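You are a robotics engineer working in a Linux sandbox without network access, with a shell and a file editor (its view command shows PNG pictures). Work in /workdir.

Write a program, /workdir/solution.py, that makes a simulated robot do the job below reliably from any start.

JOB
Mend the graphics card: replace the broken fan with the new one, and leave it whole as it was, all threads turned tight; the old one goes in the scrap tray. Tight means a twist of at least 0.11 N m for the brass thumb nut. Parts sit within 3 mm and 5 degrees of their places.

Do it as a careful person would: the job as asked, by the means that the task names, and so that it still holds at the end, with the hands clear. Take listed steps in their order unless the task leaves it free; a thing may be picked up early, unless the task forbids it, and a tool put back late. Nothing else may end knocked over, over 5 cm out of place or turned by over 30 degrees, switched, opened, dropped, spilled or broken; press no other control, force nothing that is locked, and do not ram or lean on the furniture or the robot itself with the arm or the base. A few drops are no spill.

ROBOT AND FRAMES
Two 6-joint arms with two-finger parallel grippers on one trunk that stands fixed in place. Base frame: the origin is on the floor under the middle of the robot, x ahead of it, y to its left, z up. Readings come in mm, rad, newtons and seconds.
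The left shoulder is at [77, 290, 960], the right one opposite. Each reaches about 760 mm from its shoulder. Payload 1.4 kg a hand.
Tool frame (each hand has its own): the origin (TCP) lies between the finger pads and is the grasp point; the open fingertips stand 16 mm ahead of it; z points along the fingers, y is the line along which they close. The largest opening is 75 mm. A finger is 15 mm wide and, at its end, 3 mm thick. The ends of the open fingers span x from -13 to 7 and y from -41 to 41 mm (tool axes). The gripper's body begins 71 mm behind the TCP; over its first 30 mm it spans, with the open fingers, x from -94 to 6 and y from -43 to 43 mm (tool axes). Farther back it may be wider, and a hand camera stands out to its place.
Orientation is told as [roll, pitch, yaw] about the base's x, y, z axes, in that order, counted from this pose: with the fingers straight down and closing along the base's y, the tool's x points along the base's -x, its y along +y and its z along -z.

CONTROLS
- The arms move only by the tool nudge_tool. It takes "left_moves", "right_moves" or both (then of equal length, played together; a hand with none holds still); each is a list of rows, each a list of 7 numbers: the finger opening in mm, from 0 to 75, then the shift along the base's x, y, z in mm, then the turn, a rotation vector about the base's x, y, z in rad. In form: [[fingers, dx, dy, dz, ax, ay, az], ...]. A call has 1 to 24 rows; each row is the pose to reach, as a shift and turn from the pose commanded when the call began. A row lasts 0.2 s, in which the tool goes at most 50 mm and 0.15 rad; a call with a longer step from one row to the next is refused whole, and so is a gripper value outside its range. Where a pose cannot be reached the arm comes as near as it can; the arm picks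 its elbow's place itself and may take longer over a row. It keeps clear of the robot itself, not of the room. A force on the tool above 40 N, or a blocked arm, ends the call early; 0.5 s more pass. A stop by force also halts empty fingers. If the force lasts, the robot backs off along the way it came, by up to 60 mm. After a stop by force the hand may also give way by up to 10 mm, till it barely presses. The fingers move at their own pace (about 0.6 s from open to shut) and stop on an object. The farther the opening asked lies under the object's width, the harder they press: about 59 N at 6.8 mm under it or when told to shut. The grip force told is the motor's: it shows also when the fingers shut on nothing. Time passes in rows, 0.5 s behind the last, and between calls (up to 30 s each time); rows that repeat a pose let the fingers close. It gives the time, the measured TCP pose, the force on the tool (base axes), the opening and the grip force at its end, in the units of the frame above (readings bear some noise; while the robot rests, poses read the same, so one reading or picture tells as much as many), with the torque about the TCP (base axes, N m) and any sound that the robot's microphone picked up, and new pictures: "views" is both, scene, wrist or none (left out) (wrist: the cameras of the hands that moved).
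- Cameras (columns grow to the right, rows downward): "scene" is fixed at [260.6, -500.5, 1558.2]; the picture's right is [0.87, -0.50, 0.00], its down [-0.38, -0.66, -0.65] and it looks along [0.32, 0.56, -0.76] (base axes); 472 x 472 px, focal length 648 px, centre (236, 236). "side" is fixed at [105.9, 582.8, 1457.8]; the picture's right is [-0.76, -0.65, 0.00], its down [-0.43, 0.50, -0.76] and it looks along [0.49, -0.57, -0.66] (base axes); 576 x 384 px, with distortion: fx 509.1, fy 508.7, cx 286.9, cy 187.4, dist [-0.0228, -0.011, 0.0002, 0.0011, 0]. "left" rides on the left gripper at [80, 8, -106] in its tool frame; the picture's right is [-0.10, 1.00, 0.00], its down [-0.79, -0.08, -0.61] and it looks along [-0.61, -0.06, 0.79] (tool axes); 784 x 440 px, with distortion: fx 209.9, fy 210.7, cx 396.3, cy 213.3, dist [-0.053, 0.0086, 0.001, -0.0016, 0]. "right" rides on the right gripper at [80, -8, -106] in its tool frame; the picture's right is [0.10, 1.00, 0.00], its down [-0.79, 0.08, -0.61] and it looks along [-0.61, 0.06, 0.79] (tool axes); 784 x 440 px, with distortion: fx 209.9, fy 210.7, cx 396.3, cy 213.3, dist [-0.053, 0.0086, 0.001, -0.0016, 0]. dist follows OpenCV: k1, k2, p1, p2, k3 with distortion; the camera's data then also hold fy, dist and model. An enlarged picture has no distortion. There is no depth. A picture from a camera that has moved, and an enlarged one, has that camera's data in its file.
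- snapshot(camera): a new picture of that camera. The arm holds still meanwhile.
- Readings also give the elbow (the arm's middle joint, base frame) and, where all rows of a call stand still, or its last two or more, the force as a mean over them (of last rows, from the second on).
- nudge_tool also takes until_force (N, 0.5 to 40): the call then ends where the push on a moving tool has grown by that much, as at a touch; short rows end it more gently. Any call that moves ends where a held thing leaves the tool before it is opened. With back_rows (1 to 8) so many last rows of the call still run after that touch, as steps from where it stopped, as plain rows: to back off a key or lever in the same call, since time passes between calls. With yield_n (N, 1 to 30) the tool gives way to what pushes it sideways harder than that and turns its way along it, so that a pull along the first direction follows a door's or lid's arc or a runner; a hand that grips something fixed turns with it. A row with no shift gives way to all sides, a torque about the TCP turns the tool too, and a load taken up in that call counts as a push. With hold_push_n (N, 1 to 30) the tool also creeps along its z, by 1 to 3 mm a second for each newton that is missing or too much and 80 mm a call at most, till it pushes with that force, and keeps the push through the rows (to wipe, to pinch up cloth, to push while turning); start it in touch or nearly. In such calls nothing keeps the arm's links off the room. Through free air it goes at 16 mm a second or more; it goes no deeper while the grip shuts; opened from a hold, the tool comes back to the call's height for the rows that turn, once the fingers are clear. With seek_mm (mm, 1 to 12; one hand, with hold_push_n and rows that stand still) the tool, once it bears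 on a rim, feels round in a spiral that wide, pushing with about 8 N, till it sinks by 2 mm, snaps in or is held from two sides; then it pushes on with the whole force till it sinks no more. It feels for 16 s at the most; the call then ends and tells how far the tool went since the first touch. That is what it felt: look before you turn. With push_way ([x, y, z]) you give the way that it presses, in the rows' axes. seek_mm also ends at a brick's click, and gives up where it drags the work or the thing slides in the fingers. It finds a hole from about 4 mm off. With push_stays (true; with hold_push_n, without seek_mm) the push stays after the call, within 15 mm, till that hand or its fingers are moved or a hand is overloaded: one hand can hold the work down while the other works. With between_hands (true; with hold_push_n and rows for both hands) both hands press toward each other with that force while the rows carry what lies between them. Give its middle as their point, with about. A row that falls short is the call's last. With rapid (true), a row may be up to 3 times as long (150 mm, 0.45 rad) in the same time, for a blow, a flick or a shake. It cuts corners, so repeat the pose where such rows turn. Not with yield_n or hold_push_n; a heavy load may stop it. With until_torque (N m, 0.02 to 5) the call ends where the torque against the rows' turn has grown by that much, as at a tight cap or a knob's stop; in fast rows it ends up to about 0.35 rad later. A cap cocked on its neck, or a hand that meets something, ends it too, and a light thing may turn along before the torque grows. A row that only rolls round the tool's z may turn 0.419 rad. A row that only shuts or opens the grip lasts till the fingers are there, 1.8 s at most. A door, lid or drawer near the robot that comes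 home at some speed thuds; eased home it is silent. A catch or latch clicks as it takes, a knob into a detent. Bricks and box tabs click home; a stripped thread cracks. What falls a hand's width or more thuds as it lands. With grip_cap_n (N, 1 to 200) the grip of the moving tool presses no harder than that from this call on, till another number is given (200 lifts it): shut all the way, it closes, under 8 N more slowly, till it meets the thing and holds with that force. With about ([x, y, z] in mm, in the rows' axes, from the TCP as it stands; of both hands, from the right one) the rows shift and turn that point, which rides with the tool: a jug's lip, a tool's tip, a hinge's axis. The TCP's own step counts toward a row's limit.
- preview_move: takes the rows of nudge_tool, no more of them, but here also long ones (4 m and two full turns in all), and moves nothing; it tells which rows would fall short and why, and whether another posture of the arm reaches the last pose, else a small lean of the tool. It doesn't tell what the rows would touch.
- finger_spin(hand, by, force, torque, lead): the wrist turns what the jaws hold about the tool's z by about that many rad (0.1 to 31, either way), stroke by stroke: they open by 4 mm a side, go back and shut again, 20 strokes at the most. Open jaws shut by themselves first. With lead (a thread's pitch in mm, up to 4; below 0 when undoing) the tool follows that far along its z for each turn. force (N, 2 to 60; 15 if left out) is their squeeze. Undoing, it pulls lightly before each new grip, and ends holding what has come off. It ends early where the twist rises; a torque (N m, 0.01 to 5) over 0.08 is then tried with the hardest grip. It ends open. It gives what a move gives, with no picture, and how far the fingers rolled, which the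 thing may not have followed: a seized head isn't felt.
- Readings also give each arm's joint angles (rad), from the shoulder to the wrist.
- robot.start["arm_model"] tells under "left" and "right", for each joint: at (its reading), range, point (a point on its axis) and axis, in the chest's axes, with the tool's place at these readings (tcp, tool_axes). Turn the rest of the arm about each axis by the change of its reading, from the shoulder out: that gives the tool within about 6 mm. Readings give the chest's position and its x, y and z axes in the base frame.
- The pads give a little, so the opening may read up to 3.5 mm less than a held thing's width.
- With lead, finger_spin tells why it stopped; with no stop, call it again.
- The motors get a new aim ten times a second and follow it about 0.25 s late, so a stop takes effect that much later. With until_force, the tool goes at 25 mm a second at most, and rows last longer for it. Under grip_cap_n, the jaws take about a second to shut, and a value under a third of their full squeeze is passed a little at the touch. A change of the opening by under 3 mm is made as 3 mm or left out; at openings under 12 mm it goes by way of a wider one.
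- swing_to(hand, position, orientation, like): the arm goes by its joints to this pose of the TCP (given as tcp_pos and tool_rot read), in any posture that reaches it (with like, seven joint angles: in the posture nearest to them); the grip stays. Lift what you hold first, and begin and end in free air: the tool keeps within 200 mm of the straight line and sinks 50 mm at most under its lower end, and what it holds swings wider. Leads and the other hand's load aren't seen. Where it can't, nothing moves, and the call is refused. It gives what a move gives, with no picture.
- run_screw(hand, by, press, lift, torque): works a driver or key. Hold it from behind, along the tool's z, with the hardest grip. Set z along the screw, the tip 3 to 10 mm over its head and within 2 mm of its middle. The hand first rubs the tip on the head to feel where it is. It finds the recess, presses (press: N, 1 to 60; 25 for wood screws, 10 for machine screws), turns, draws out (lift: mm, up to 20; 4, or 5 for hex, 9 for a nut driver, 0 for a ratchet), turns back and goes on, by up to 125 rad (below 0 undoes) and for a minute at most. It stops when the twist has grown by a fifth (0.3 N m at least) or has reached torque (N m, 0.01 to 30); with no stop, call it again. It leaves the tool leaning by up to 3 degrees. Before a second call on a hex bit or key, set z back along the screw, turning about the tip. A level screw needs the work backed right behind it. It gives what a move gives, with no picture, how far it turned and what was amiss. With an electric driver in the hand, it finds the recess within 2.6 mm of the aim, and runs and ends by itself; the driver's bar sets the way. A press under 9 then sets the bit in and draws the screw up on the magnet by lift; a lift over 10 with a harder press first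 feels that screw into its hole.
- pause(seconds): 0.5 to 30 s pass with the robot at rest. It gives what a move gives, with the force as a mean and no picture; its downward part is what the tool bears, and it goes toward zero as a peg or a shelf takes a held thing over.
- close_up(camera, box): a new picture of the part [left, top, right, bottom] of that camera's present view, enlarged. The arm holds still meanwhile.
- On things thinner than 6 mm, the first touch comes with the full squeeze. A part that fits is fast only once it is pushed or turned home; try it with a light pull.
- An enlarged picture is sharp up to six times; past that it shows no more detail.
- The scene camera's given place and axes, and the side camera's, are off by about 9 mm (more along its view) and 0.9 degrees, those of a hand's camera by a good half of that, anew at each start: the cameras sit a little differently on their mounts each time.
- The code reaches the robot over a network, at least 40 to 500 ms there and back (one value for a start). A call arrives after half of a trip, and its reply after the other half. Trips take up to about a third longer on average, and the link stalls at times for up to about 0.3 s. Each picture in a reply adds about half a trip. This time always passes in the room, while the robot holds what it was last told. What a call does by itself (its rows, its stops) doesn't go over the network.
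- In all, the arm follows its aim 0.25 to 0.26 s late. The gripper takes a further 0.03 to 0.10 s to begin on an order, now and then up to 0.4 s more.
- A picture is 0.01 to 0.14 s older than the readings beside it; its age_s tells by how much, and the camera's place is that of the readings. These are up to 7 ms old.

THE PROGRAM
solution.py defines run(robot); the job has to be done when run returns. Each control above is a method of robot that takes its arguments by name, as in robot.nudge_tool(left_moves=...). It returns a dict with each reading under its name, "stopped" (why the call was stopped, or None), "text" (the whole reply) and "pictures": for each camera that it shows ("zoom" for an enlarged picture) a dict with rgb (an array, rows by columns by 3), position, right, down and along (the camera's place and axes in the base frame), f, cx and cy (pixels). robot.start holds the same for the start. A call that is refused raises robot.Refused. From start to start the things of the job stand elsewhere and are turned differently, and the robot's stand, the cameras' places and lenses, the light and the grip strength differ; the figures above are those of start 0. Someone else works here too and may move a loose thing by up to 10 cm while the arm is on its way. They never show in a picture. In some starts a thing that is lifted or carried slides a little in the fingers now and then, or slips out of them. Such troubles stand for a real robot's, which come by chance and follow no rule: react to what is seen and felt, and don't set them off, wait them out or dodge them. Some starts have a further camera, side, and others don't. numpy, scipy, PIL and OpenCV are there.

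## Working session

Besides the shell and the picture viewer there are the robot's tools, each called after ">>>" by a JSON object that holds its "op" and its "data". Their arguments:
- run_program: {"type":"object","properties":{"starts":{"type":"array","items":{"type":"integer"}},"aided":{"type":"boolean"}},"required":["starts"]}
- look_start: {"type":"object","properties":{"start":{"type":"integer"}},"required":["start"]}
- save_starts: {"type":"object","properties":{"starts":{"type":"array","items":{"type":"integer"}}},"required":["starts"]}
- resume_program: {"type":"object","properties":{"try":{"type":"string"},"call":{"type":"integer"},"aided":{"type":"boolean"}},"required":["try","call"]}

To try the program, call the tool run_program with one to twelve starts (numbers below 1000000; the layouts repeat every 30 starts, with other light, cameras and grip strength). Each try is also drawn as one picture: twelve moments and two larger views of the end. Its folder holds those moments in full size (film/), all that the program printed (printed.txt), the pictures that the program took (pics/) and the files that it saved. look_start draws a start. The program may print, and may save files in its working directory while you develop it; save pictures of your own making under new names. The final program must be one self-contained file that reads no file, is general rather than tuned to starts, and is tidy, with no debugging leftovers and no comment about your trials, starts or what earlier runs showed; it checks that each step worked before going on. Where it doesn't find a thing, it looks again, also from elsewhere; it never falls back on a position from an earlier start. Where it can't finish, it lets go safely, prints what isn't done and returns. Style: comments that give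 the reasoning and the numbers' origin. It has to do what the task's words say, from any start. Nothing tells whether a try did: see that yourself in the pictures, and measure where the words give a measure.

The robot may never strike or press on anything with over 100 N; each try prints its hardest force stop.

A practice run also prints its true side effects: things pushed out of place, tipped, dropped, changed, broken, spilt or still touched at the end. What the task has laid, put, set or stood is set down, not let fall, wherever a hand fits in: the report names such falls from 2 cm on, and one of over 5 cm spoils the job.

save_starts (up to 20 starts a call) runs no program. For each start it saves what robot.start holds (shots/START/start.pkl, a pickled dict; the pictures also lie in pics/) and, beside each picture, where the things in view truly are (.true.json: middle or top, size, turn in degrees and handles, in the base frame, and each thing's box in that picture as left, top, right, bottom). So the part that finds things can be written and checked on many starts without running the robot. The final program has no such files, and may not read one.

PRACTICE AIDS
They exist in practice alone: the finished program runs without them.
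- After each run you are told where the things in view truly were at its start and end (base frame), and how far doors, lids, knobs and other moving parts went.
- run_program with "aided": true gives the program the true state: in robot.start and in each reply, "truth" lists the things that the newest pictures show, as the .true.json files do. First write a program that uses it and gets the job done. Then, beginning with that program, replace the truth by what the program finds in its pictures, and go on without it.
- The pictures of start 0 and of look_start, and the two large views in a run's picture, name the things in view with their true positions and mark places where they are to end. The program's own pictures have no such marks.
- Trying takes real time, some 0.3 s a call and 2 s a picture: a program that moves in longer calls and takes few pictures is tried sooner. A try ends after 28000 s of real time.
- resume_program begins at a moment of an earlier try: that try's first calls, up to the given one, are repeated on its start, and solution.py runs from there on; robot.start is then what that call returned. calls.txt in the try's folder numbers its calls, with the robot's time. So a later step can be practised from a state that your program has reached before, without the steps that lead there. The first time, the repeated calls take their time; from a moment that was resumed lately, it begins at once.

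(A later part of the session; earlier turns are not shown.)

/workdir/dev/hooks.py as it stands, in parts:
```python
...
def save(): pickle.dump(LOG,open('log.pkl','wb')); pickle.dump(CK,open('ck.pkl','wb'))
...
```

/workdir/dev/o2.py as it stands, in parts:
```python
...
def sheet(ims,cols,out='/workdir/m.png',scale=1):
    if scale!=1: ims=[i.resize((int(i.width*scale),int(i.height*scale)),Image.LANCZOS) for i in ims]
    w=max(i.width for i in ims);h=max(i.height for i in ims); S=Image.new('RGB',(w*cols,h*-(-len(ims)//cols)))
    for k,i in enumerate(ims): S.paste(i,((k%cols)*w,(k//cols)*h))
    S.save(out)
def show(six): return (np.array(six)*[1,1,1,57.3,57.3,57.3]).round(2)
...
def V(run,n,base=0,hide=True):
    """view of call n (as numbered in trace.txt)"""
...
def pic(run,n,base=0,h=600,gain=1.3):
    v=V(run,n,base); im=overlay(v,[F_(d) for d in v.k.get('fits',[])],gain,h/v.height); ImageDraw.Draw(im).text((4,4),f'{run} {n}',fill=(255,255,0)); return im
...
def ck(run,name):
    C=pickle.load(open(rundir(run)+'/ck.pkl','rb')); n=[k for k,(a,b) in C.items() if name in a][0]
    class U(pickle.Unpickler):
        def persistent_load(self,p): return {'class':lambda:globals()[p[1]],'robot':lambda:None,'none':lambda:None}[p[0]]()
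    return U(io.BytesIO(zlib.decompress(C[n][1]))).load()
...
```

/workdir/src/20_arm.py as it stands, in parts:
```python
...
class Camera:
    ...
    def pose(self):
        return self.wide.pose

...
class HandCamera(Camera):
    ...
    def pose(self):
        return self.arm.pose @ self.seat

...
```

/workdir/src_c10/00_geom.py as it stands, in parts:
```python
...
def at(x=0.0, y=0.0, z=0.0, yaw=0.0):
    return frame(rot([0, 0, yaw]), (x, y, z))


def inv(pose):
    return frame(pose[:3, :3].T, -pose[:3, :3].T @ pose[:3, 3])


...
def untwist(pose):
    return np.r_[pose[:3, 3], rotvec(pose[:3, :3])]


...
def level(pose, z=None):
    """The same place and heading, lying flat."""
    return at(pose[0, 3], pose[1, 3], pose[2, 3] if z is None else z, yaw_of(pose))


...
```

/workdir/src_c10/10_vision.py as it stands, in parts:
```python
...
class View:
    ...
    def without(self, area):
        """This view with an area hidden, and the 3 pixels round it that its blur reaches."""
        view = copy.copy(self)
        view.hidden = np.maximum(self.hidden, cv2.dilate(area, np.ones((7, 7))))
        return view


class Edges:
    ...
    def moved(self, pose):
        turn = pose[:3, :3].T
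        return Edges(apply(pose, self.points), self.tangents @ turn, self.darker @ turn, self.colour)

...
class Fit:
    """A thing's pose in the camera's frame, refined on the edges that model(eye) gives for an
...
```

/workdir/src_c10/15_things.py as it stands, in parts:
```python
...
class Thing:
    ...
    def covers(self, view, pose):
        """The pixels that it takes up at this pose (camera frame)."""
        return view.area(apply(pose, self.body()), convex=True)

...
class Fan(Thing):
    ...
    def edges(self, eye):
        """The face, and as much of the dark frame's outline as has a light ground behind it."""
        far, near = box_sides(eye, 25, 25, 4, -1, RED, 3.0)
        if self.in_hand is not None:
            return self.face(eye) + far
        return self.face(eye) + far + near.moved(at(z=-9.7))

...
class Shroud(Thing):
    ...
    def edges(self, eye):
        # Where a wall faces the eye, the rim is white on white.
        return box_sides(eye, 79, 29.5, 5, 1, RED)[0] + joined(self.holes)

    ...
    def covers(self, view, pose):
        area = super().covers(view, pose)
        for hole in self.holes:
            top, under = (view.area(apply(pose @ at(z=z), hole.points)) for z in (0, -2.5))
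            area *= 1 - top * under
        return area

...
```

```bash
cd /workdir && awk '/CHECKPOINT screw on the thumb nut by/{f=1} f' runs/036_start158/trace.txt | sed 's/ lead .*//' | cut -c1-190 | head -110
```

```text
[371 697.6] CHECKPOINT screw on the thumb nut by the bracket
[371 697.6]   pick left thumb nut by the bracket lean 0 roll 0.35 stretch 0.844 strain 0
[372 702.0]    travelled left [460. 400. 822.] miss [ 2.3  1.6 -0.5  0.2  0.2 -0.4]
[373 702.0]      fit  the bracket span 7.5 n 53/74 0.72  [-0.   2.4  0.2  0.  -0.1  3.4] 0.1s
[373 702.0]    saw thumb nut by the bracket [458.1 398.8 756.  127.4   0.1]  truth@373 [446, 398, 748, -107, 0] [372, 224, 780, 134, 0]
[375 704.2]      fit  the bracket span 7.5 n 55/74 0.74  [ 0.6 -0.5 -0.1  0.  -0.   3.4] 0.1s
[375 704.2]    saw thumb nut by the bracket [458.1 399.5 756.  130.8   0.2]  truth@375 [446, 398, 748, -107, 0] [372, 224, 780, 134, 0]
[376 705.1]    settle 1 [-0.3  0.7 -0.4 -0.1  0.4  0.6]
[378 707.1]      fit  the bracket span 7.5 n 49/74 0.66  [ 0.3 -0.3 -0.6  0.   0.1  0.1] 0.1s
[378 707.1]    saw thumb nut by the bracket [457.8 399.7 756.  130.9   0.1]  truth@378 [446, 398, 748, -107, 0] [372, 224, 780, 134, 0]
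[378 707.1]    settle 0 [ 0.4 -0.6 -0.1 -0.2  0.3 -0.1]
[380 711.4]   picked [456.  399.2 778.8 130.9   0.2] F [1.1, -0.4, -4.0] T [0.01, -0.06, -0.04] gap 14.5
[381 715.0]    travelled left [491. 306. 815.] miss [ 1.3  1.4 -0.1  0.  -0.2  0.2]
[382 715.0]      fit  the bracket span 4.5 n 33/33 1.00  [ 0.2 -1.5 -0.9 -0.  -0.   0. ] 0.0s
[382 715.0]      fit card span 7.5 n 256/331 0.77  [-1.2  0.6  2.  -1.4  1.   0.5] 0.1s
[382 715.0]    on card  the bracket [   1.6  -18.8   18.9    1.6    1.1 -135.7] truth@382 [478, 306, 802, -164, 1] [372, 224, 780, 134, 0]
[383 716.1]    settle 0 [ 0.5 -0.4 -1.7  0.4  0.3 -0.2]
[385 719.0]      fit  the bracket span 4.5 n 31/33 0.94  [ 0.3 -0.2 -0.3 -0.  -0.   0. ] 0.0s
[385 719.0]      fit card span 7.5 n 248/329 0.75  [ 0.4 -0.1 -0.  -1.2  0.5 -0.3] 0.1s
[385 719.0]    on card  the bracket [  -0.5  -19.1   -2.6   -0.9    0.4 -134.2] truth@385 [480, 307, 780, -162, 2] [372, 224, 780, 134, 0]
[386 721.8]    travelled left [502. 288. 816.] miss [ 0.8  1.1 -0.2  0.3  0.1 -0.5]
[387 721.8]      fit  the bracket span 4.5 n 35/35 1.00  [-0.5 -2.2 -3.4 -0.  -0.   0. ] 0.1s
[387 721.8]      fit card span 7.5 n 255/330 0.77  [ 1.   1.   0.2 -1.5  0.3 -0.2] 0.2s
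[387 721.8]    on card  the bracket [   0.5   -0.7   24.2    0.1    0.8 -134.4] truth@387 [490, 289, 804, -163, 2] [372, 224, 780, 134, 0]
[389 723.4]      fit  the bracket span 4.5 n 32/32 1.00  [-0.4 -2.1 -3.2 -0.  -0.  -0. ] 0.0s
[389 723.4]      fit card span 7.5 n 248/326 0.76  [-0.1  0.2 -0.1 -1.5  0.4 -0.1] 0.1s
[389 723.4]    on card  the bracket [   0.3   -0.5   13.9    0.1   -0.1 -134.9] truth@389 [490, 289, 794, -163, 2] [372, 224, 780, 134, 0]
[391 725.2]    settle 2 [-0.3  0.1  1.4 -0.  -0.1 -0.3]
[392 725.2]      fit  the bracket span 4.5 n 34/34 1.00  [-0.3 -2.3 -3.5 -0.  -0.  -0. ] 0.0s
[392 725.2]      fit card span 7.5 n 247/323 0.76  [-0.1  0.   0.1 -1.4  0.4  0. ] 0.1s
[392 725.2]    on card  the bracket [  -1.1    0.8    9.1   -0.    -0.1 -134.8] truth@392 [492, 289, 789, -163, 2] [372, 224, 780, 134, 0]
[393 726.2]    settle 1 [ 0.8 -0.   1.3 -0.1 -0.2 -0.2]
[394 726.2]      fit  the bracket span 4.5 n 29/32 0.91  [-0.3 -1.9 -2.8 -0.  -0.   0. ] 0.0s
[394 726.2]      fit card span 7.5 n 245/324 0.76  [ 0.1  0.2  0.5 -1.4  0.4  0.1] 0.1s
[394 726.2]    on card  the bracket [  -0.4    0.3    8.6    0.1   -0.3 -134.9] truth@394 [491, 289, 788, -163, 2] [372, 224, 780, 134, 0]
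[396 727.9]    settle 2 [-2.  -0.3 -4.  -0.   0.7 -0.2]
[397 727.9]      fit  the bracket span 4.5 n 30/33 0.91  [-0.3 -1.9 -3.  -0.  -0.   0. ] 0.0s
[397 727.9]      fit card span 7.5 n 245/325 0.75  [-0.5 -0.2  0.1 -1.4  0.5 -0. ] 0.1s
[397 727.9]    on card  the bracket [  -2.2    1.2   14.4   -0.5    0.6 -134.8] truth@397 [494, 289, 794, -163, 2] [372, 224, 780, 134, 0]
[399 729.7]    settle 2 [-0.2  0.1 -1.7 -0.   0.4 -0.4]
[400 729.7]      fit  the bracket span 4.5 n 29/33 0.88  [-0.5 -2.  -3.1 -0.  -0.   0. ] 0.0s
[400 729.7]      fit card span 7.5 n 243/323 0.75  [ 0.6 -0.4 -0.7 -1.4  0.4  0. ] 0.1s
[400 729.7]    on card  the bracket [  -1.4    1.1   13.1   -0.5    0.5 -134.6] truth@400 [493, 289, 793, -163, 2] [372, 224, 780, 134, 0]
[402 731.4]    settle 2 [ 2.3 -0.1  1.  -0.1 -0.1 -0.2]
[403 731.4]      fit  the bracket span 4.5 n 32/33 0.97  [-0.4 -2.3 -3.5 -0.  -0.  -0. ] 0.0s
[403 731.4]      fit card span 7.5 n 251/324 0.77  [-0.2  0.1  0.7 -1.4  0.5  0.1] 0.1s
[403 731.4]    on card  the bracket [   1.2   -0.6    8.7    0.    -0.3 -134.8] truth@403 [489, 289, 788, -163, 2] [372, 224, 780, 134, 0]
[405 733.2]    settle 2 [-0.3 -0.3  0.7 -0.1  0.2 -0.2]
[406 733.2]      fit  the bracket span 4.5 n 33/33 1.00  [-0.4 -2.2 -3.3 -0.  -0.  -0. ] 0.0s
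[406 733.2]      fit card span 7.5 n 245/324 0.76  [-1.1  0.4 -0.5 -1.3  0.5 -0. ] 0.1s
[406 733.2]    on card  the bracket [  -0.2    0.1   10.2   -0.3    0.1 -134.8] truth@406 [491, 289, 790, -163, 2] [372, 224, 780, 134, 0]
[408 735.0]    settle 2 [-1.8  0.2 -1.7 -0.1  0.7 -0.4]
[409 735.0]      fit  the bracket span 4.5 n 31/33 0.94  [-0.4 -2.1 -3.3 -0.  -0.  -0. ] 0.0s
[409 735.0]      fit card span 7.5 n 246/323 0.76  [ 1.  -0.6 -0.1 -1.4  0.3 -0. ] 0.1s
[409 735.0]    on card  the bracket [  -3.1    2.    12.5   -0.8    0.7 -134.5] truth@409 [495, 289, 792, -163, 2] [372, 224, 780, 134, 0]
[411 736.7]    settle 2 [ 0.2 -0.  -0.2 -0.2  0.4 -0.4]
[413 739.9]    dip [-0.2 -0.  -2.5  0.   0.2  0. ] slant [ 0.44 -0.02]
[415 742.0]      fit  the bracket span 4.5 n 34/34 1.00  [-0.2 -1.8 -2.7 -0.   0.   0. ] 0.0s
[415 742.0]      fit card span 7.5 n 245/324 0.76  [-0.5  0.5 -0.5 -1.3  0.4  0.1] 0.1s
[415 742.0]    on card  the bracket [  -0.2    0.3    8.5   -0.1    0.1 -135.4] truth@415 [491, 289, 788, -164, 1] [372, 224, 780, 134, 0]
[417 744.6]      fit  the bracket span 4.5 n 34/34 1.00  [-0.5 -2.3 -3.6 -0.  -0.   0. ] 0.0s
[417 744.6]      fit card span 7.5 n 244/323 0.76  [-0.5 -0.6  0.3 -1.2  0.5  0. ] 0.1s
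[417 744.6]    on card  the bracket [   0.     0.1    8.5   -0.5    0.7 -134.9] truth@417 [491, 289, 788, -163, 1] [372, 224, 780, 134, 0]
[419 746.4]      fit  the bracket span 4.5 n 34/34 1.00  [-0.2 -1.9 -2.8 -0.  -0.   0. ] 0.0s
[419 746.4]      fit card span 7.5 n 249/323 0.77  [ 0.9 -0.1  1.3 -1.3  0.4  0.1] 0.1s
[419 746.4]    on card  the bracket [  -1.2    0.7   12.7   -0.8    1.3 -134.5] truth@419 [492, 289, 792, -163, 2] [372, 224, 780, 134, 0]
[421 748.1]    settle 2 [ 2.3 -0.1  2.9  0.  -0.1 -0.4]
[422 748.1]      fit  the bracket span 4.5 n 33/34 0.97  [-0.3 -1.6 -2.6 -0.  -0.  -0. ] 0.0s
[422 748.1]      fit card span 7.5 n 249/324 0.77  [-0.3  0.1 -1.1 -1.3  0.4 -0. ] 0.1s
[422 748.1]    on card  the bracket [   1.4   -0.7    8.8    0.1   -0.  -134.6] truth@422 [489, 289, 788, -163, 1] [372, 224, 780, 134, 0]
[424 749.9]    settle 2 [ 0.3  0.3 -0.5  0.1  0.5 -0.2]
[425 749.9]      fit  the bracket span 4.5 n 35/35 1.00  [-0.4 -2.  -3.1 -0.  -0.   0. ] 0.0s
[425 749.9]      fit card span 7.5 n 249/324 0.77  [ 0.1  0.3  0.1 -1.3  0.4 -0.1] 0.1s
[425 749.9]    on card  the bracket [  -0.6    0.2   10.7   -0.2    0.4 -134.7] truth@425 [491, 289, 790, -163, 1] [372, 224, 780, 134, 0]
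[425 749.9]    settle 0 [ 0.3 -0.1 -0.2  0.1  0.4 -0.3]
[427 753.2]    dip [-1.7  0.1 -2.9  0.   0.3  0. ] slant [ 0.44 -0.02]
[429 755.4]      fit  the bracket span 4.5 n 31/32 0.97  [-0.5 -2.1 -3.3 -0.  -0.  -0. ] 0.0s
[429 755.4]      fit card span 7.5 n 246/324 0.76  [-0.6  0.1 -0.8 -1.3  0.4  0. ] 0.1s
[429 755.4]    on card  the bracket [   0.5   -0.3    8.5   -0.2    0.3 -135. ] truth@429 [490, 289, 788, -163, 1] [372, 224, 780, 134, 0]
[431 758.0]      fit  the bracket span 4.5 n 33/33 1.00  [-0.3 -2.3 -3.5 -0.  -0.   0. ] 0.0s
[431 758.0]      fit card span 7.5 n 247/323 0.76  [-0.3  0.1  0.  -1.3  0.5  0. ] 0.1s
[431 758.0]    on card  the bracket [  -1.     0.3    8.5   -0.1    0.2 -135.4] truth@431 [492, 289, 788, -164, 1] [372, 224, 780, 134, 0]
[433 759.7]      fit  the bracket span 4.5 n 32/32 1.00  [-0.5 -2.  -3.1 -0.  -0.   0. ] 0.0s
[433 759.7]      fit card span 7.5 n 246/325 0.76  [ 0.5 -0.5  1.5 -1.5  0.4 -0. ] 0.1s
[433 759.7]    on card  the bracket [  -0.7    0.1   11.9    0.    -0.1 -135.4] truth@433 [491, 289, 791, -164, 1] [372, 224, 780, 134, 0]
[433 759.7]    settle 0 [-0.5 -0.  -1.4 -0.  -0.1  0.4]
[435 763.1]    dip [-2.   0.1 -4.5  0.   0.6 -0. ] slant [ 0.44 -0.02]
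[437 765.2]      fit  the bracket span 4.5 n 32/32 1.00  [-0.4 -2.4 -3.6 -0.  -0.   0. ] 0.0s
[437 765.2]      fit card span 7.5 n 245/325 0.75  [ 0.   1.2 -1.2 -1.5  0.5  0. ] 0.1s
[437 765.2]    on card  the bracket [   1.4   -1.9    5.2    0.4   -0.6 -135.1] truth@437 [489, 290, 785, -164, 0] [372, 224, 780, 134, 0]
[439 767.6]      fit  the bracket span 4.5 n 32/32 1.00  [-0.5 -2.9 -4.4 -0.  -0.  -0. ] 0.0s
[439 767.6]      fit card span 7.5 n 246/324 0.76  [ 0.5  1.3 -0.2 -1.4  0.5 -0.4] 0.1s
[439 767.6]    on card  the bracket [   1.4   -1.8    5.2    0.7   -1.3 -134.6] truth@439 [489, 290, 785, -163, 0] [372, 224, 780, 134, 0]
[441 769.4]      fit  the bracket span 4.5 n 32/32 1.00  [-0.4 -2.6 -3.9 -0.  -0.  -0. ] 0.0s
[441 769.4]      fit card span 7.5 n 246/326 0.75  [ 1.1 -1.   1.9 -1.5  0.3 -0.1] 0.1s
[441 769.4]    on card  the bracket [   1.3   -1.7    5.2    0.7   -1.3 -134.4] truth@441 [489, 289, 785, -164, 0] [372, 224, 780, 134, 0]
[443 771.5]    settle 2 [ -7.    0.7 -11.   -0.    2.   -2.6]
[444 771.5]      fit  the bracket span 4.5 n 33/33 1.00  [-0.5 -2.5 -3.6 -0.   0.   0. ] 0.0s
[444 771.5]      fit card span 7.5 n 251/323 0.78  [-1.3  1.3 -1.  -1.4  0.5 -0.7] 0.1s
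[444 771.5]    on card  the bracket [  -6.     2.7   22.4   -1.4    1.7 -131.6] truth@444 [500, 287, 802, -162, 3] [373, 224, 780, 133, 0]
[446 773.2]    settle 2 [ 4.8 -0.2  2.8  0.2 -0.7 -2.6]
[447 773.2]      fit  the bracket span 4.5 n 32/32 1.00  [-0.3 -2.2 -3.5 -0.  -0.  -0. ] 0.0s
[447 773.2]      fit card span 7.5 n 252/323 0.78  [-0.4 -0.6 -0.8 -1.5  0.5  0. ] 0.1s
[447 773.2]    on card  the bracket [   2.7   -0.8    8.4    0.9   -0.5 -132.5] truth@447 [490, 286, 788, -162, 1] [373, 224, 780, 133, 0]
[449 775.0]    settle 2 [-0.1 -0.2 -0.7  0.4  0.1 -1.4]
[450 775.0]      fit  the bracket span 4.5 n 32/32 1.00  [-0.6 -2.5 -3.9 -0.  -0.   0. ] 0.0s
[450 775.0]      fit card span 7.5 n 250/322 0.78  [ 0.2  0.1  0.8 -1.4  0.5  0.1] 0.1s
[450 775.0]    on card  the bracket [  -1.9    1.    10.4    0.2    0.3 -133.7] truth@450 [495, 287, 790, -164, 1] [373, 224, 780, 133, 0]
[450 775.0]    settle 0 [-0.2 -0.3  0.1  0.2  0.1 -1.3]
[452 778.3]    dip [-0.8  0.1 -2.8  0.   0.2 -0. ] slant [ 0.43 -0.02]
```

```bash
cd /workdir && diff src_c10/50_job.py src/50_job.py; for r in 036_start158 036_start159 036_start151; do echo $r; grep -h "shroud seat" runs/$r/trace.txt; done; cat > t15.py <<'P'
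exec(open('dev/o2.py').read())
sheet([pic('036_start158',n,h=520) for n in (382,385,415,437)],2)
P
python3 t15.py
```

```text
17c17
<         self.home = None  # where the card lay, if it had to be moved
---
>         self.home = None  # where the card lay at first
34a35
>         self.home = level(self.card.pose, TABLE + self.card.height)
62,63d62
<             if self.home is None:
<                 self.home = level(card.pose, TABLE + card.height)
87,88c86,93
<         if self.home is not None:
<             self.set_down(*self.fetch(self.card, [self.home], self.arms))
---
>         """Bring the card home if it has been moved, or has swung round with a tight nut. Up to
>         about half of the 5 cm and 30 degrees that are allowed, that is not worth another lift."""
>         card = self.card
>         card.missing = True
>         self.find([card])
>         off = inv(self.home) @ card.pose
>         if np.hypot(*off[:2, 3]) > 30 or abs(yaw_of(off)) > 15 * DEG:
>             self.set_down(*self.fetch(card, [self.home], self.arms))
127a133,134
>         # On the side nearer to the arm, and so far off that the fingers clear the stud by 4 mm.
>         aside = np.copysign(19, card.pose[:2, 1] @ (arm.chain.foot - (card.pose @ seat)[:2, 3]))
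130c137
<             return card.pose @ at(0, 19, z) @ seat @ inv(nut.in_hand)  # the fingers clear the stud by 4 mm
---
>             return card.pose @ at(0, aside, z) @ seat @ inv(nut.in_hand)
036_start158
[262 495.2]   shroud seat [ 0.5 -0.2 -0.   0.  -0.   0.3]
036_start159
[285 603.9]   shroud seat [-0.7 -0.6  0.   0.   0.  -0.1]
036_start151
[252 514.7]   shroud seat [-0.1 -0.7 -0.   0.  -0.   0.3]
```

View /workdir/m.png

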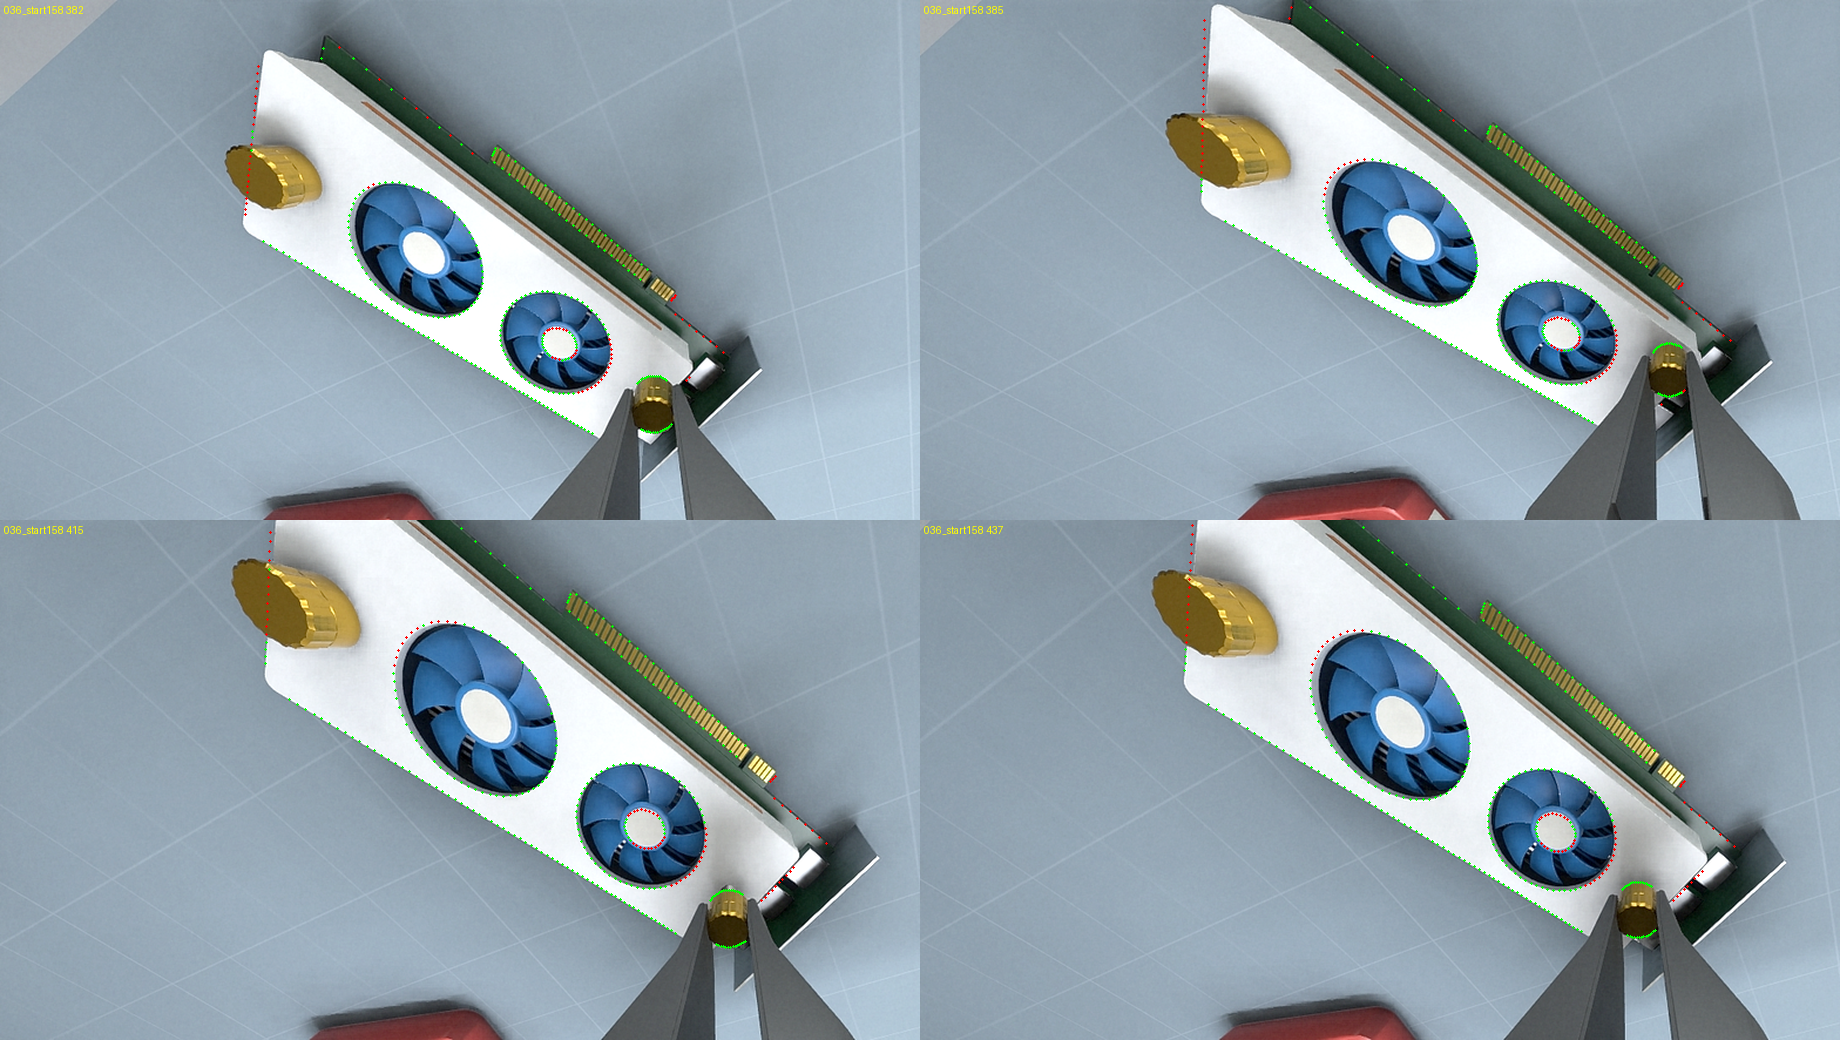

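```bash
cd /workdir && cat src/10_vision.py; cat > t15.py <<'P'
exec(open('dev/o2.py').read())
im=pic('036_start158',415,h=1100,gain=1.1); im.crop((450,0,1950,1100)).save('m.png')
P
python3 t15.py
```

```text
# ---------------------------------------------------------------- fitting outlines to pictures

SURE = 0.7  # a true fit in plain view meets this share of its edges; a tipped thing taken as flat, 0.6


class View:
    """A picture with its camera, and a mask of what is known to be hidden in it."""

    def __init__(self, picture):
        self.rgb = picture["rgb"]
        self.image = cv2.GaussianBlur(self.rgb.astype(np.float32), (0, 0), 0.7)  # evens out the grain
        self.height, self.width = self.rgb.shape[:2]
        self.focal = np.array([picture["f"], picture.get("fy", picture["f"])])
        self.centre = np.array([picture["cx"], picture["cy"]]) - 0.5  # counted from pixel middles
        self.distortion = picture.get("dist")
        u, _, v = np.linalg.svd(np.c_[picture["right"], picture["down"], picture["along"]])
        self.pose = frame(u @ v, picture["position"])
        self.hidden = np.zeros((self.height, self.width), np.float32)

    def project(self, points):
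        """Pixels of points given in the camera's frame."""
        flat = points[..., :2] / np.maximum(points[..., 2:], 1e-3)
        if self.distortion is not None:
            k1, k2, p1, p2, k3 = self.distortion
            x, y = flat[..., 0], flat[..., 1]
            r = np.minimum(x * x + y * y, 6)  # the lens model holds only about as far as the picture
            gain = 1 + r * (k1 + r * (k2 + r * k3))
            flat = np.stack([x * gain + 2 * p1 * x * y + p2 * (r + 2 * x * x),
                             y * gain + p1 * (r + 2 * y * y) + 2 * p2 * x * y], -1)
        return flat * self.focal + self.centre

    def sample(self, spots, image):
        grid = spots.reshape(len(spots), -1, 2).astype(np.float32)
        values = cv2.remap(image, grid, None, cv2.INTER_LINEAR, borderMode=cv2.BORDER_REPLICATE)
        return values.reshape(spots.shape[:-1] + image.shape[2:])

    def shows(self, points):
        """Which points (camera frame) lie in the picture and are not hidden."""
        spots = self.project(points)
        inside = (spots > 3).all(-1) & (spots < [self.width - 4, self.height - 4]).all(-1)
        return inside & (points[..., 2] > 20) & (self.sample(spots[..., None, :], self.hidden)[..., 0] < 0.5)

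    def area(self, outline, convex=False):
        """The pixels inside an outline (camera frame), or inside the hull of these points."""
        spots = np.clip(self.project(outline), -2e4, 2e4).round().astype(np.int32)
        return cv2.fillPoly(np.zeros_like(self.hidden), [cv2.convexHull(spots) if convex else spots], 1.0)

    def without(self, area):
        """This view with an area hidden, and the 3 pixels round it that its blur reaches."""
        view = copy.copy(self)
        view.hidden = np.maximum(self.hidden, cv2.dilate(area, np.ones((7, 7))))
        return view


class Edges:
    """Points on a thing's edges: each with its tangent, the way from the edge's bright side to
    its dark side, and the mix of colour channels in which that is so."""

    def __init__(self, points, tangents, darker, colour):
        self.points = np.array(points, float)
        self.tangents, self.darker, self.colour = (
            np.broadcast_to(np.array(a, float), self.points.shape) for a in (tangents, darker, colour))

    def parts(self):
        return self.points, self.tangents, self.darker, self.colour

    def __add__(self, other):
        return Edges(*(np.r_[a, b] for a, b in zip(self.parts(), other.parts())))

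    def __getitem__(self, which):
        return Edges(*(a[which] for a in self.parts()))

    def moved(self, pose):
        turn = pose[:3, :3].T
        return Edges(apply(pose, self.points), self.tangents @ turn, self.darker @ turn, self.colour)

    def in_picture(self, view):
        """Pixels of these edges (camera frame) and their normals, bright to dark."""
        spots = view.project(self.points)
        along = view.project(self.points + 0.1 * self.tangents) - spots
        normals = np.c_[-along[:, 1], along[:, 0]] / (np.linalg.norm(along, axis=1)[:, None] + 1e-12)
        side = np.sum(normals * (view.project(self.points + 0.1 * self.darker) - spots), 1)
        return spots, normals * np.where(side < 0, -1, 1)[:, None]


def joined(edges):
    edges = list(edges)
    return sum(edges[1:], edges[0])


def segment(a, b, darker, colour, spacing=2.0):
    """A straight edge."""
    a, b = np.array(a, float), np.array(b, float)
    length = np.linalg.norm(b - a)
    count = max(1, round(length / spacing))
    return Edges(a + np.outer((np.arange(count) + 0.5) / count, b - a), (b - a) / length, darker, colour)


def ring(centre, radius, outward, colour, count, towards=0.0, half=np.pi):
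    """A level circle, or the arc round one heading; outward is 1 where its outside is the
    darker side, else -1."""
    angles = towards + half * ((2 * np.arange(count) + 1) / count - 1)
    radial = np.c_[np.cos(angles), np.sin(angles), 0 * angles]
    return Edges(centre + radius * radial, np.cross([0, 0, 1], radial), outward * radial, colour)


def box_sides(eye, a, b, corner, outward, colour, spacing=2.0):
    """The straight parts of a box's top rim (half sides a and b): those whose wall is turned
    away from the eye, and those whose wall faces it."""
    rim = joined(segment([corner - a, s * b, 0], [a - corner, s * b, 0], [0, s, 0], colour, spacing)
                 + segment([s * a, corner - b, 0], [s * a, b - corner, 0], [s, 0, 0], colour, spacing)
                 for s in (1, -1))
    facing = np.sum((eye - rim.points) * rim.darker, 1) > 0
    rim.darker = outward * rim.darker
    return rim[~facing], rim[facing]


def blocked(eye, points, low, high):
    """Which points a box hides from the eye."""
    way = np.where(abs(eye - points) < 1e-9, 1e-9, eye - points)
    a, b = (low - points) / way, (high - points) / way
    return np.maximum(np.minimum(a, b).max(1), 0) < np.minimum(np.maximum(a, b).min(1), 1)


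def match_edges(view, edges, reach):
    """Search reach pixels to both sides of each edge point (camera frame) for a step of the
    right sense. Gives the normals, the places found, and which were found and are in view."""
    spots, normals = edges.in_picture(view)
    offsets = np.arange(-reach - 1, reach + 1.01, 0.5)
    probes = spots[:, None] + offsets[:, None] * normals[:, None]
    along = normals[:, None, ::-1] * [1, -1]
    profile = sum(view.sample(probes + k * along, view.image) for k in (-1.5, 0, 1.5)) / 3
    profile = np.einsum("nsc,nc->ns", profile, edges.colour)
    drop, offsets = profile[:, :-2] - profile[:, 2:], offsets[1:-1]
    middle = drop[:, 1:-1]
    score = np.sqrt(np.maximum(middle, 0)) * np.exp(-0.5 * (offsets[1:-1] / reach) ** 2)
    score *= (middle >= drop[:, :-2]) & (middle > drop[:, 2:])
    peak = score.argmax(1) + 1
    a, b, c = (drop[np.arange(len(peak)), peak + k] for k in (-1, 0, 1))
    offset = offsets[peak] + 0.5 * np.clip(0.5 * (a - c) / np.minimum(a - 2 * b + c, -1e-6), -1, 1)
    found = spots + offset[:, None] * normals
    shown = view.shows(edges.points)
    # Under 3 grey levels a pixel, a step is not told from the cameras' grain.
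    good = shown & (score.max(1) > 0) & (b > 3) & (view.sample(found[:, None], view.hidden)[:, 0] < 0.5)
    return normals, found, good, shown


class Fit:
    """A thing's pose in the camera's frame, refined on the edges that model(eye) gives for an
    eye at that place in the thing's frame. spread is how far the prior may be off."""

    def __init__(self, view, model, pose, spread, reaches, prior=None):
        prior = pose if prior is None else prior
        belief = np.diag(1 / np.array(spread, float) ** 2)
        for reach in reaches:
            edges = model(inv(pose)[:3, 3])
            normals, found, good, shown = match_edges(view, edges.moved(pose), reach)

            def misses(step):
                return np.sum((view.project(apply(pose @ twist(step), edges.points)) - found) * normals, 1)

            for share in (1.0, 0.7, 0.5, 0.4):  # Tukey weights, ever narrower
                miss, slopes = jacobian(misses, [0.01] * 3 + [1e-4] * 3)
                width = max(1.0, reach * share)
                weights = good * np.maximum(0, 1 - (miss / width) ** 2) ** 2 / (0.5 * width) ** 2
                sureness = slopes.T @ (slopes * weights[:, None]) + belief
                pull = slopes.T @ (weights * miss) + belief @ untwist(inv(prior) @ pose)
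                pose = pose @ twist(-np.linalg.solve(sureness, pull))
        self.pose, self.edges, self.shown = pose, edges, shown
        self.agreed = good & (abs(misses(np.zeros(6))) < 1.0)
        self.count = self.agreed.sum()
        self.share = self.count / max(1, shown.sum())
        self.doubt = np.sqrt(np.diag(np.linalg.inv(sureness)))


def search(view, model, guesses, spread, span, step, keep=3):
    """The best fit within span of any of these poses (camera frame).

    Each guess is slid over a grid in its own plane; the few places where the blurred picture's
    gradients suit its edges best are then refined."""
    pixels = step * view.focal[0] / np.linalg.norm(guesses[0][:3, 3])
    blur = max(1.0, 0.6 * pixels)
    soft = cv2.GaussianBlur(view.image, (0, 0), blur)
    usable = np.pad(1 - view.hidden[1:-1, 1:-1], 1)[..., None] * np.float32(blur / 8)
    slopes = [cv2.Sobel(soft, -1, 1 - k, k) * usable for k in (0, 1)]
    ticks = np.arange(-span, span + 0.01, step)
    shifts = np.array([[x, y, 0] for x in ticks for y in ticks])
    peaks = []
    for guess in guesses:
        edges = model(inv(guess)[:3, 3])
        edges = edges[::max(1, len(edges.points) // 100)].moved(guess)
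        normals = edges.in_picture(view)[1]
        spots = view.project(edges.points + (shifts @ guess[:3, :3].T)[:, None])
        drop = -sum(np.einsum("snc,nc->sn", view.sample(spots, slopes[k]), normals[:, k, None] * edges.colour)
                    for k in (0, 1))
        scores = np.tanh(drop / 8).mean(1).reshape(len(ticks), -1).astype(np.float32)
        for k in np.flatnonzero(scores >= cv2.dilate(scores, np.ones((5, 5)))):
            peaks.append((scores.flat[k], guess @ at(*shifts[k])))
    peaks.sort(key=lambda peak: -peak[0])
    reaches = [max(2, k * pixels) for k in (2.0, 1.3, 0.8, 0.4, 0, 0)]
    return max((Fit(view, model, pose, spread, reaches) for _, pose in peaks[:keep]), key=lambda fit: fit.count)


def best_fit(fits):
    return max((fit for fit in fits if fit), key=lambda fit: fit.share, default=None)


RED, BLUE, GREY = (1, 0, 0), (0, 0, 1), (1 / 3, 1 / 3, 1 / 3)

# A finger's outline as its camera sees it, in the tool's frame with y counted from the pad:
# down the outer edge, over the tip and back up the pad's far edge. Triangulated from pictures at
# several openings; the tip is 11 mm wide and 16 mm ahead of the TCP.
FINGER_TIP = 16
FINGER = np.array([[5.6, 19.4, -39.6], [5.5, 7.64, -11.3], [5.33, 3.08, 15.0], [5.8, 1.9, 15.68],
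                   [5.2, 0, 16], [-5.47, 0, 16], [-18.14, 0, 2.2], [-34.33, 1.1, -15.6]])


def finger_outlines(gap):
    """What the two fingers and the gripper's body hide from the hand's camera (tool frame)."""
    whole = np.r_[[[6, 38, -105], [6, 38, -70], [6, 26, -50]], FINGER, [[-90, 2, -71], [-90, 0, -110]]]
    body = np.array([[-90, -90, -71], [-90, 90, -71], [6, 90, -71], [6, 90, -110], [6, -90, -110], [6, -90, -71]])
    return [whole * [1, s, 1] + [0, s * gap / 2, 0] for s in (1, -1)] + [body]


def finger_edges(gap):
    """The dark fingers' edges that stand out against the table (tool frame)."""
    edges = []
    for s in (1, -1):
        points = FINGER * [1, s, 1] + [0, s * gap / 2, 0]
        for i, darker in ((0, -s), (1, -s), (4, s), (5, s), (6, s)):
            edges.append(segment(points[i], points[i + 1], [0, darker, 0], GREY, 1.7)[1:-1])
        edges.append(Edges([points[3]] * 4, [0, 1, 0], [0, 0, -1], GREY))
    return joined(edges)


def hand_points(gap):
    """Points on the hand's underside, in the tool's frame: the fingers, and the body with the
    camera. The body's size is as told; the camera's housing ends at x = 97 and z = -93."""
    outline = np.r_[FINGER, [[-62, 5, -43], [-10, 10, -16]]]
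    fingers = np.concatenate([outline * [1, s, 1] + [0, s * gap / 2, 0] for s in (1, -1)])
    body = [[x, y, -71] for x in (-94, -44, 6) for y in (-60, -30, 0, 30, 60)]
    camera = [[x, y, z] for x, z in ((35, -90), (65, -90), (97, -93), (105, -125)) for y in (-32, 0, 32)]
    return fingers, np.array(body + camera, float)
```

View /workdir/m.png

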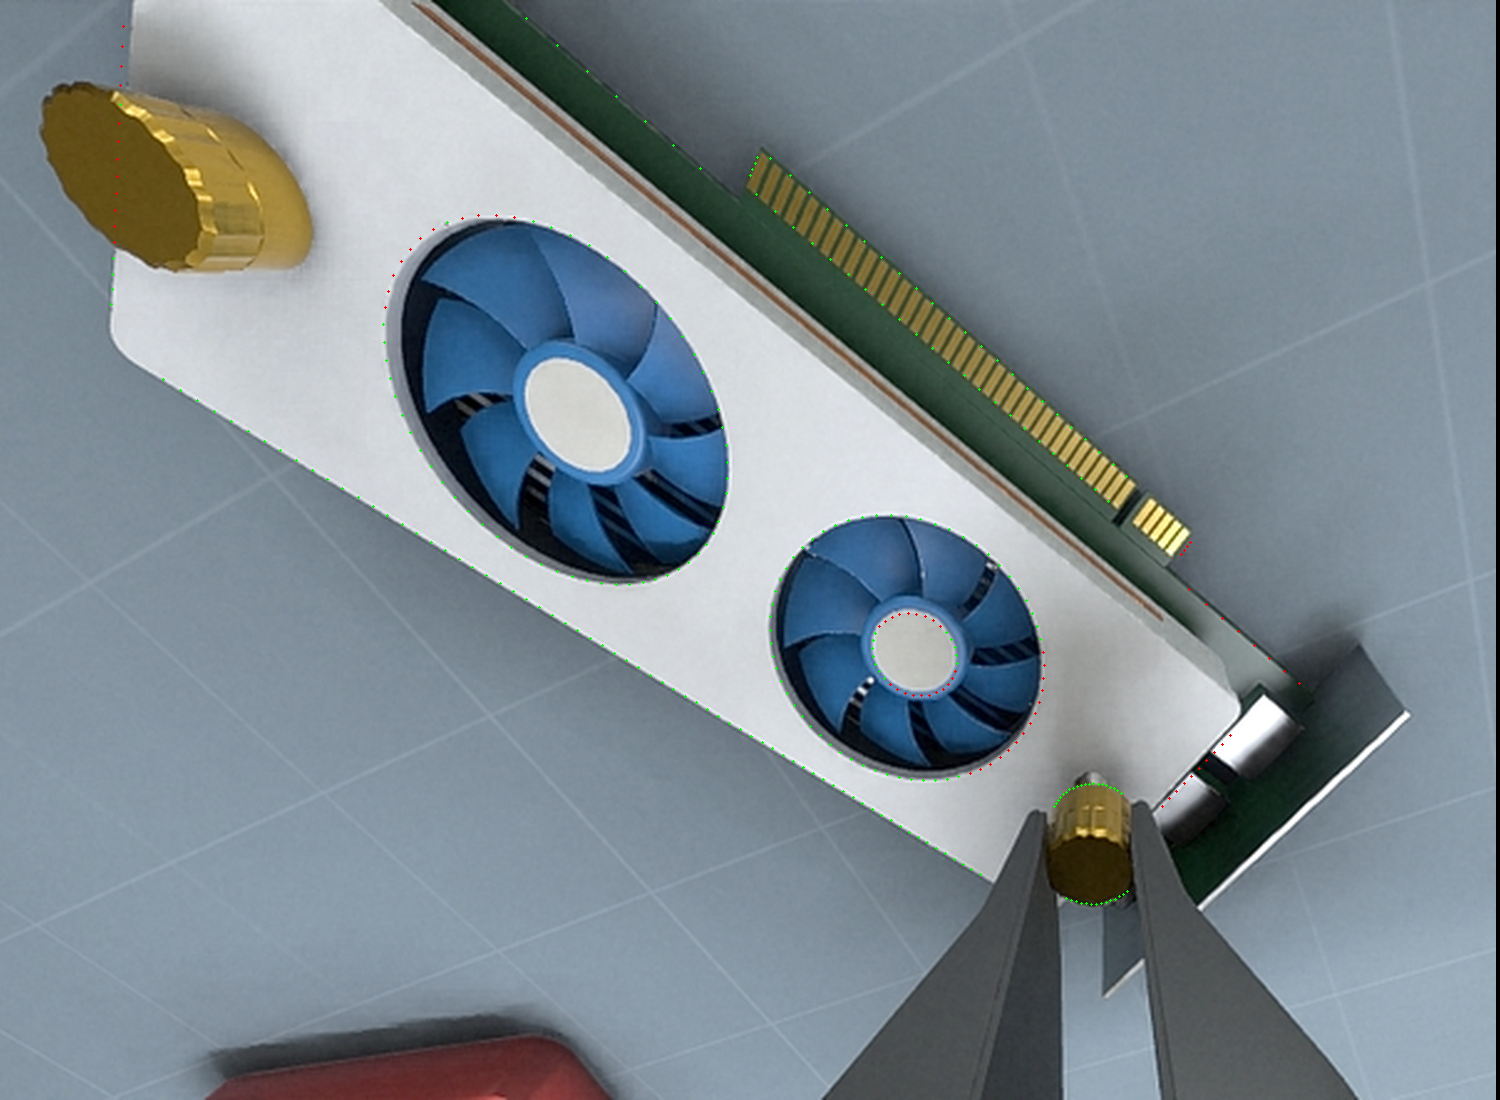

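```bash
cd /workdir && cat > t16.py <<'P'
exec(open('dev/o2.py').read())
run='036_start158'
Jb=ck(run,"screw on the thumb nut by"); card=Jb.card
for n in (382,385,415,437):
    v=V(run,n); fn,fc=v.k['fits'][0],v.k['fits'][-1]
    v=v.without(card.nuts[1].covers(v,fn['pose']))
    p0=fc['pose']; print(n,'logged',fc['agreed'].sum(),fc['shown'].sum(),v.width,v.height,v.focal)
    def rep(tag,f): print('   ',tag,f.count,f.shown.sum(),show(untwist(inv(p0)@f.pose)),'stud shift',(inv(p0)@f.pose@at(-67,0,8))[:3,3]-[-67,0,8],'tilt',show(untwist(inv(level(v.pose@f.pose))@v.pose@f.pose))[3:5])
    sp=(7.5,7.5,7.5,.07,.07,.1)
    rep('again',Fit(v,card.edges,p0,sp,(2,2)))
    rep('wide',Fit(v,card.edges,p0,sp,(6,4,3,2,2)))
    rep('wider',Fit(v,card.edges,p0,sp,(10,8,6,4,3,2,2)))
    rep('shroud',Fit(v,lambda e:card.shroud.edges(e).moved(card.shroud.seat),p0,sp,(6,4,3,2,2)))
    rep('board',Fit(v,card.round_shroud,p0,sp,(6,4,3,2,2)))
P
python3 t16.py
```

```text
382 logged 256 331 784 443 [336.6 336.6]
    again 256 331 [ 0.    0.   -0.01  0.    0.03  0.02] stud shift [ 0.   -0.02  0.03] tilt [-1.37  1.05]
    wide 255 331 [-0.01  0.    0.   -0.01  0.02  0.02] stud shift [-0.   -0.02  0.03] tilt [-1.39  1.04]
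    wider 256 331 [-0.    0.    0.   -0.01  0.04  0.03] stud shift [ 0.   -0.04  0.04] tilt [-1.38  1.06]
    shroud 216 224 [ 0.36  1.03 -1.84  1.17 -0.84 -0.63] stud shift [ 0.26  1.61 -2.82] tilt [-0.21  0.17]
    board 100 108 [ 0.56  0.35 -1.77  0.18 -0.45 -0.34] stud shift [ 0.5   0.72 -2.3 ] tilt [-1.2   0.56]
385 logged 248 329 784 443 [312.6 312.6]
    again 246 329 [ 0.01 -0.01  0.02 -0.02 -0.06 -0.06] stud shift [ 0.01  0.06 -0.05] tilt [-1.24  0.46]
    wide 244 329 [-0.01  0.04 -0.06  0.06  0.27  0.23] stud shift [ 0.03 -0.24  0.26] tilt [-1.17  0.79]
    wider 247 329 [-0.01  0.04 -0.06  0.06  0.28  0.24] stud shift [ 0.03 -0.25  0.27] tilt [-1.17  0.8 ]
    shroud 212 220 [ 0.32  1.12 -1.74  1.05 -0.51 -0.41] stud shift [ 0.26  1.46 -2.33] tilt [-0.17  0.01]
    board 99 108 [ 0.53  0.37 -1.61  0.27 -0.18 -0.13] stud shift [ 0.5   0.48 -1.82] tilt [-0.95  0.34]
415 logged 245 324 784 443 [337.4 337.4]
    again 245 324 [-0.    0.    0.   -0.01 -0.01 -0.  ] stud shift [-0.    0.01 -0.01] tilt [-1.32  0.41]
    wide 245 324 [ 0.    0.    0.   -0.01  0.   -0.  ] stud shift [0. 0. 0.] tilt [-1.32  0.42]
    wider 245 324 [ 0.    0.    0.   -0.01  0.   -0.  ] stud shift [0.   0.   0.01] tilt [-1.32  0.43]
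    shroud 213 223 [ 0.3   0.66 -1.53  1.27 -0.38 -0.25] stud shift [ 0.25  0.79 -1.98] tilt [-0.04  0.04]
    board 93 101 [ 0.44  0.19 -1.82  0.26 -0.24  0.03] stud shift [ 0.41  0.12 -2.09] tilt [-1.06  0.19]
437 logged 245 325 784 443 [331.1 331.1]
    again 244 326 [ 0.    0.   -0.   -0.01 -0.   -0.  ] stud shift [-0.    0.01 -0.01] tilt [-1.49  0.47]
    wide 246 326 [ 0.01  0.   -0.   -0.01  0.   -0.  ] stud shift [0.01 0.01 0.  ] tilt [-1.49  0.48]
    wider 245 326 [ 0.01  0.01 -0.01 -0.01 -0.   -0.  ] stud shift [ 0.01  0.01 -0.01] tilt [-1.49  0.47]
    shroud 213 223 [ 0.3   0.7  -1.54  1.23 -0.43 -0.28] stud shift [ 0.25  0.85 -2.04] tilt [-0.25  0.05]
    board 94 102 [ 0.48  0.16 -1.81  0.36 -0.26  0.01] stud shift [ 0.44  0.11 -2.11] tilt [-1.12  0.22]
```

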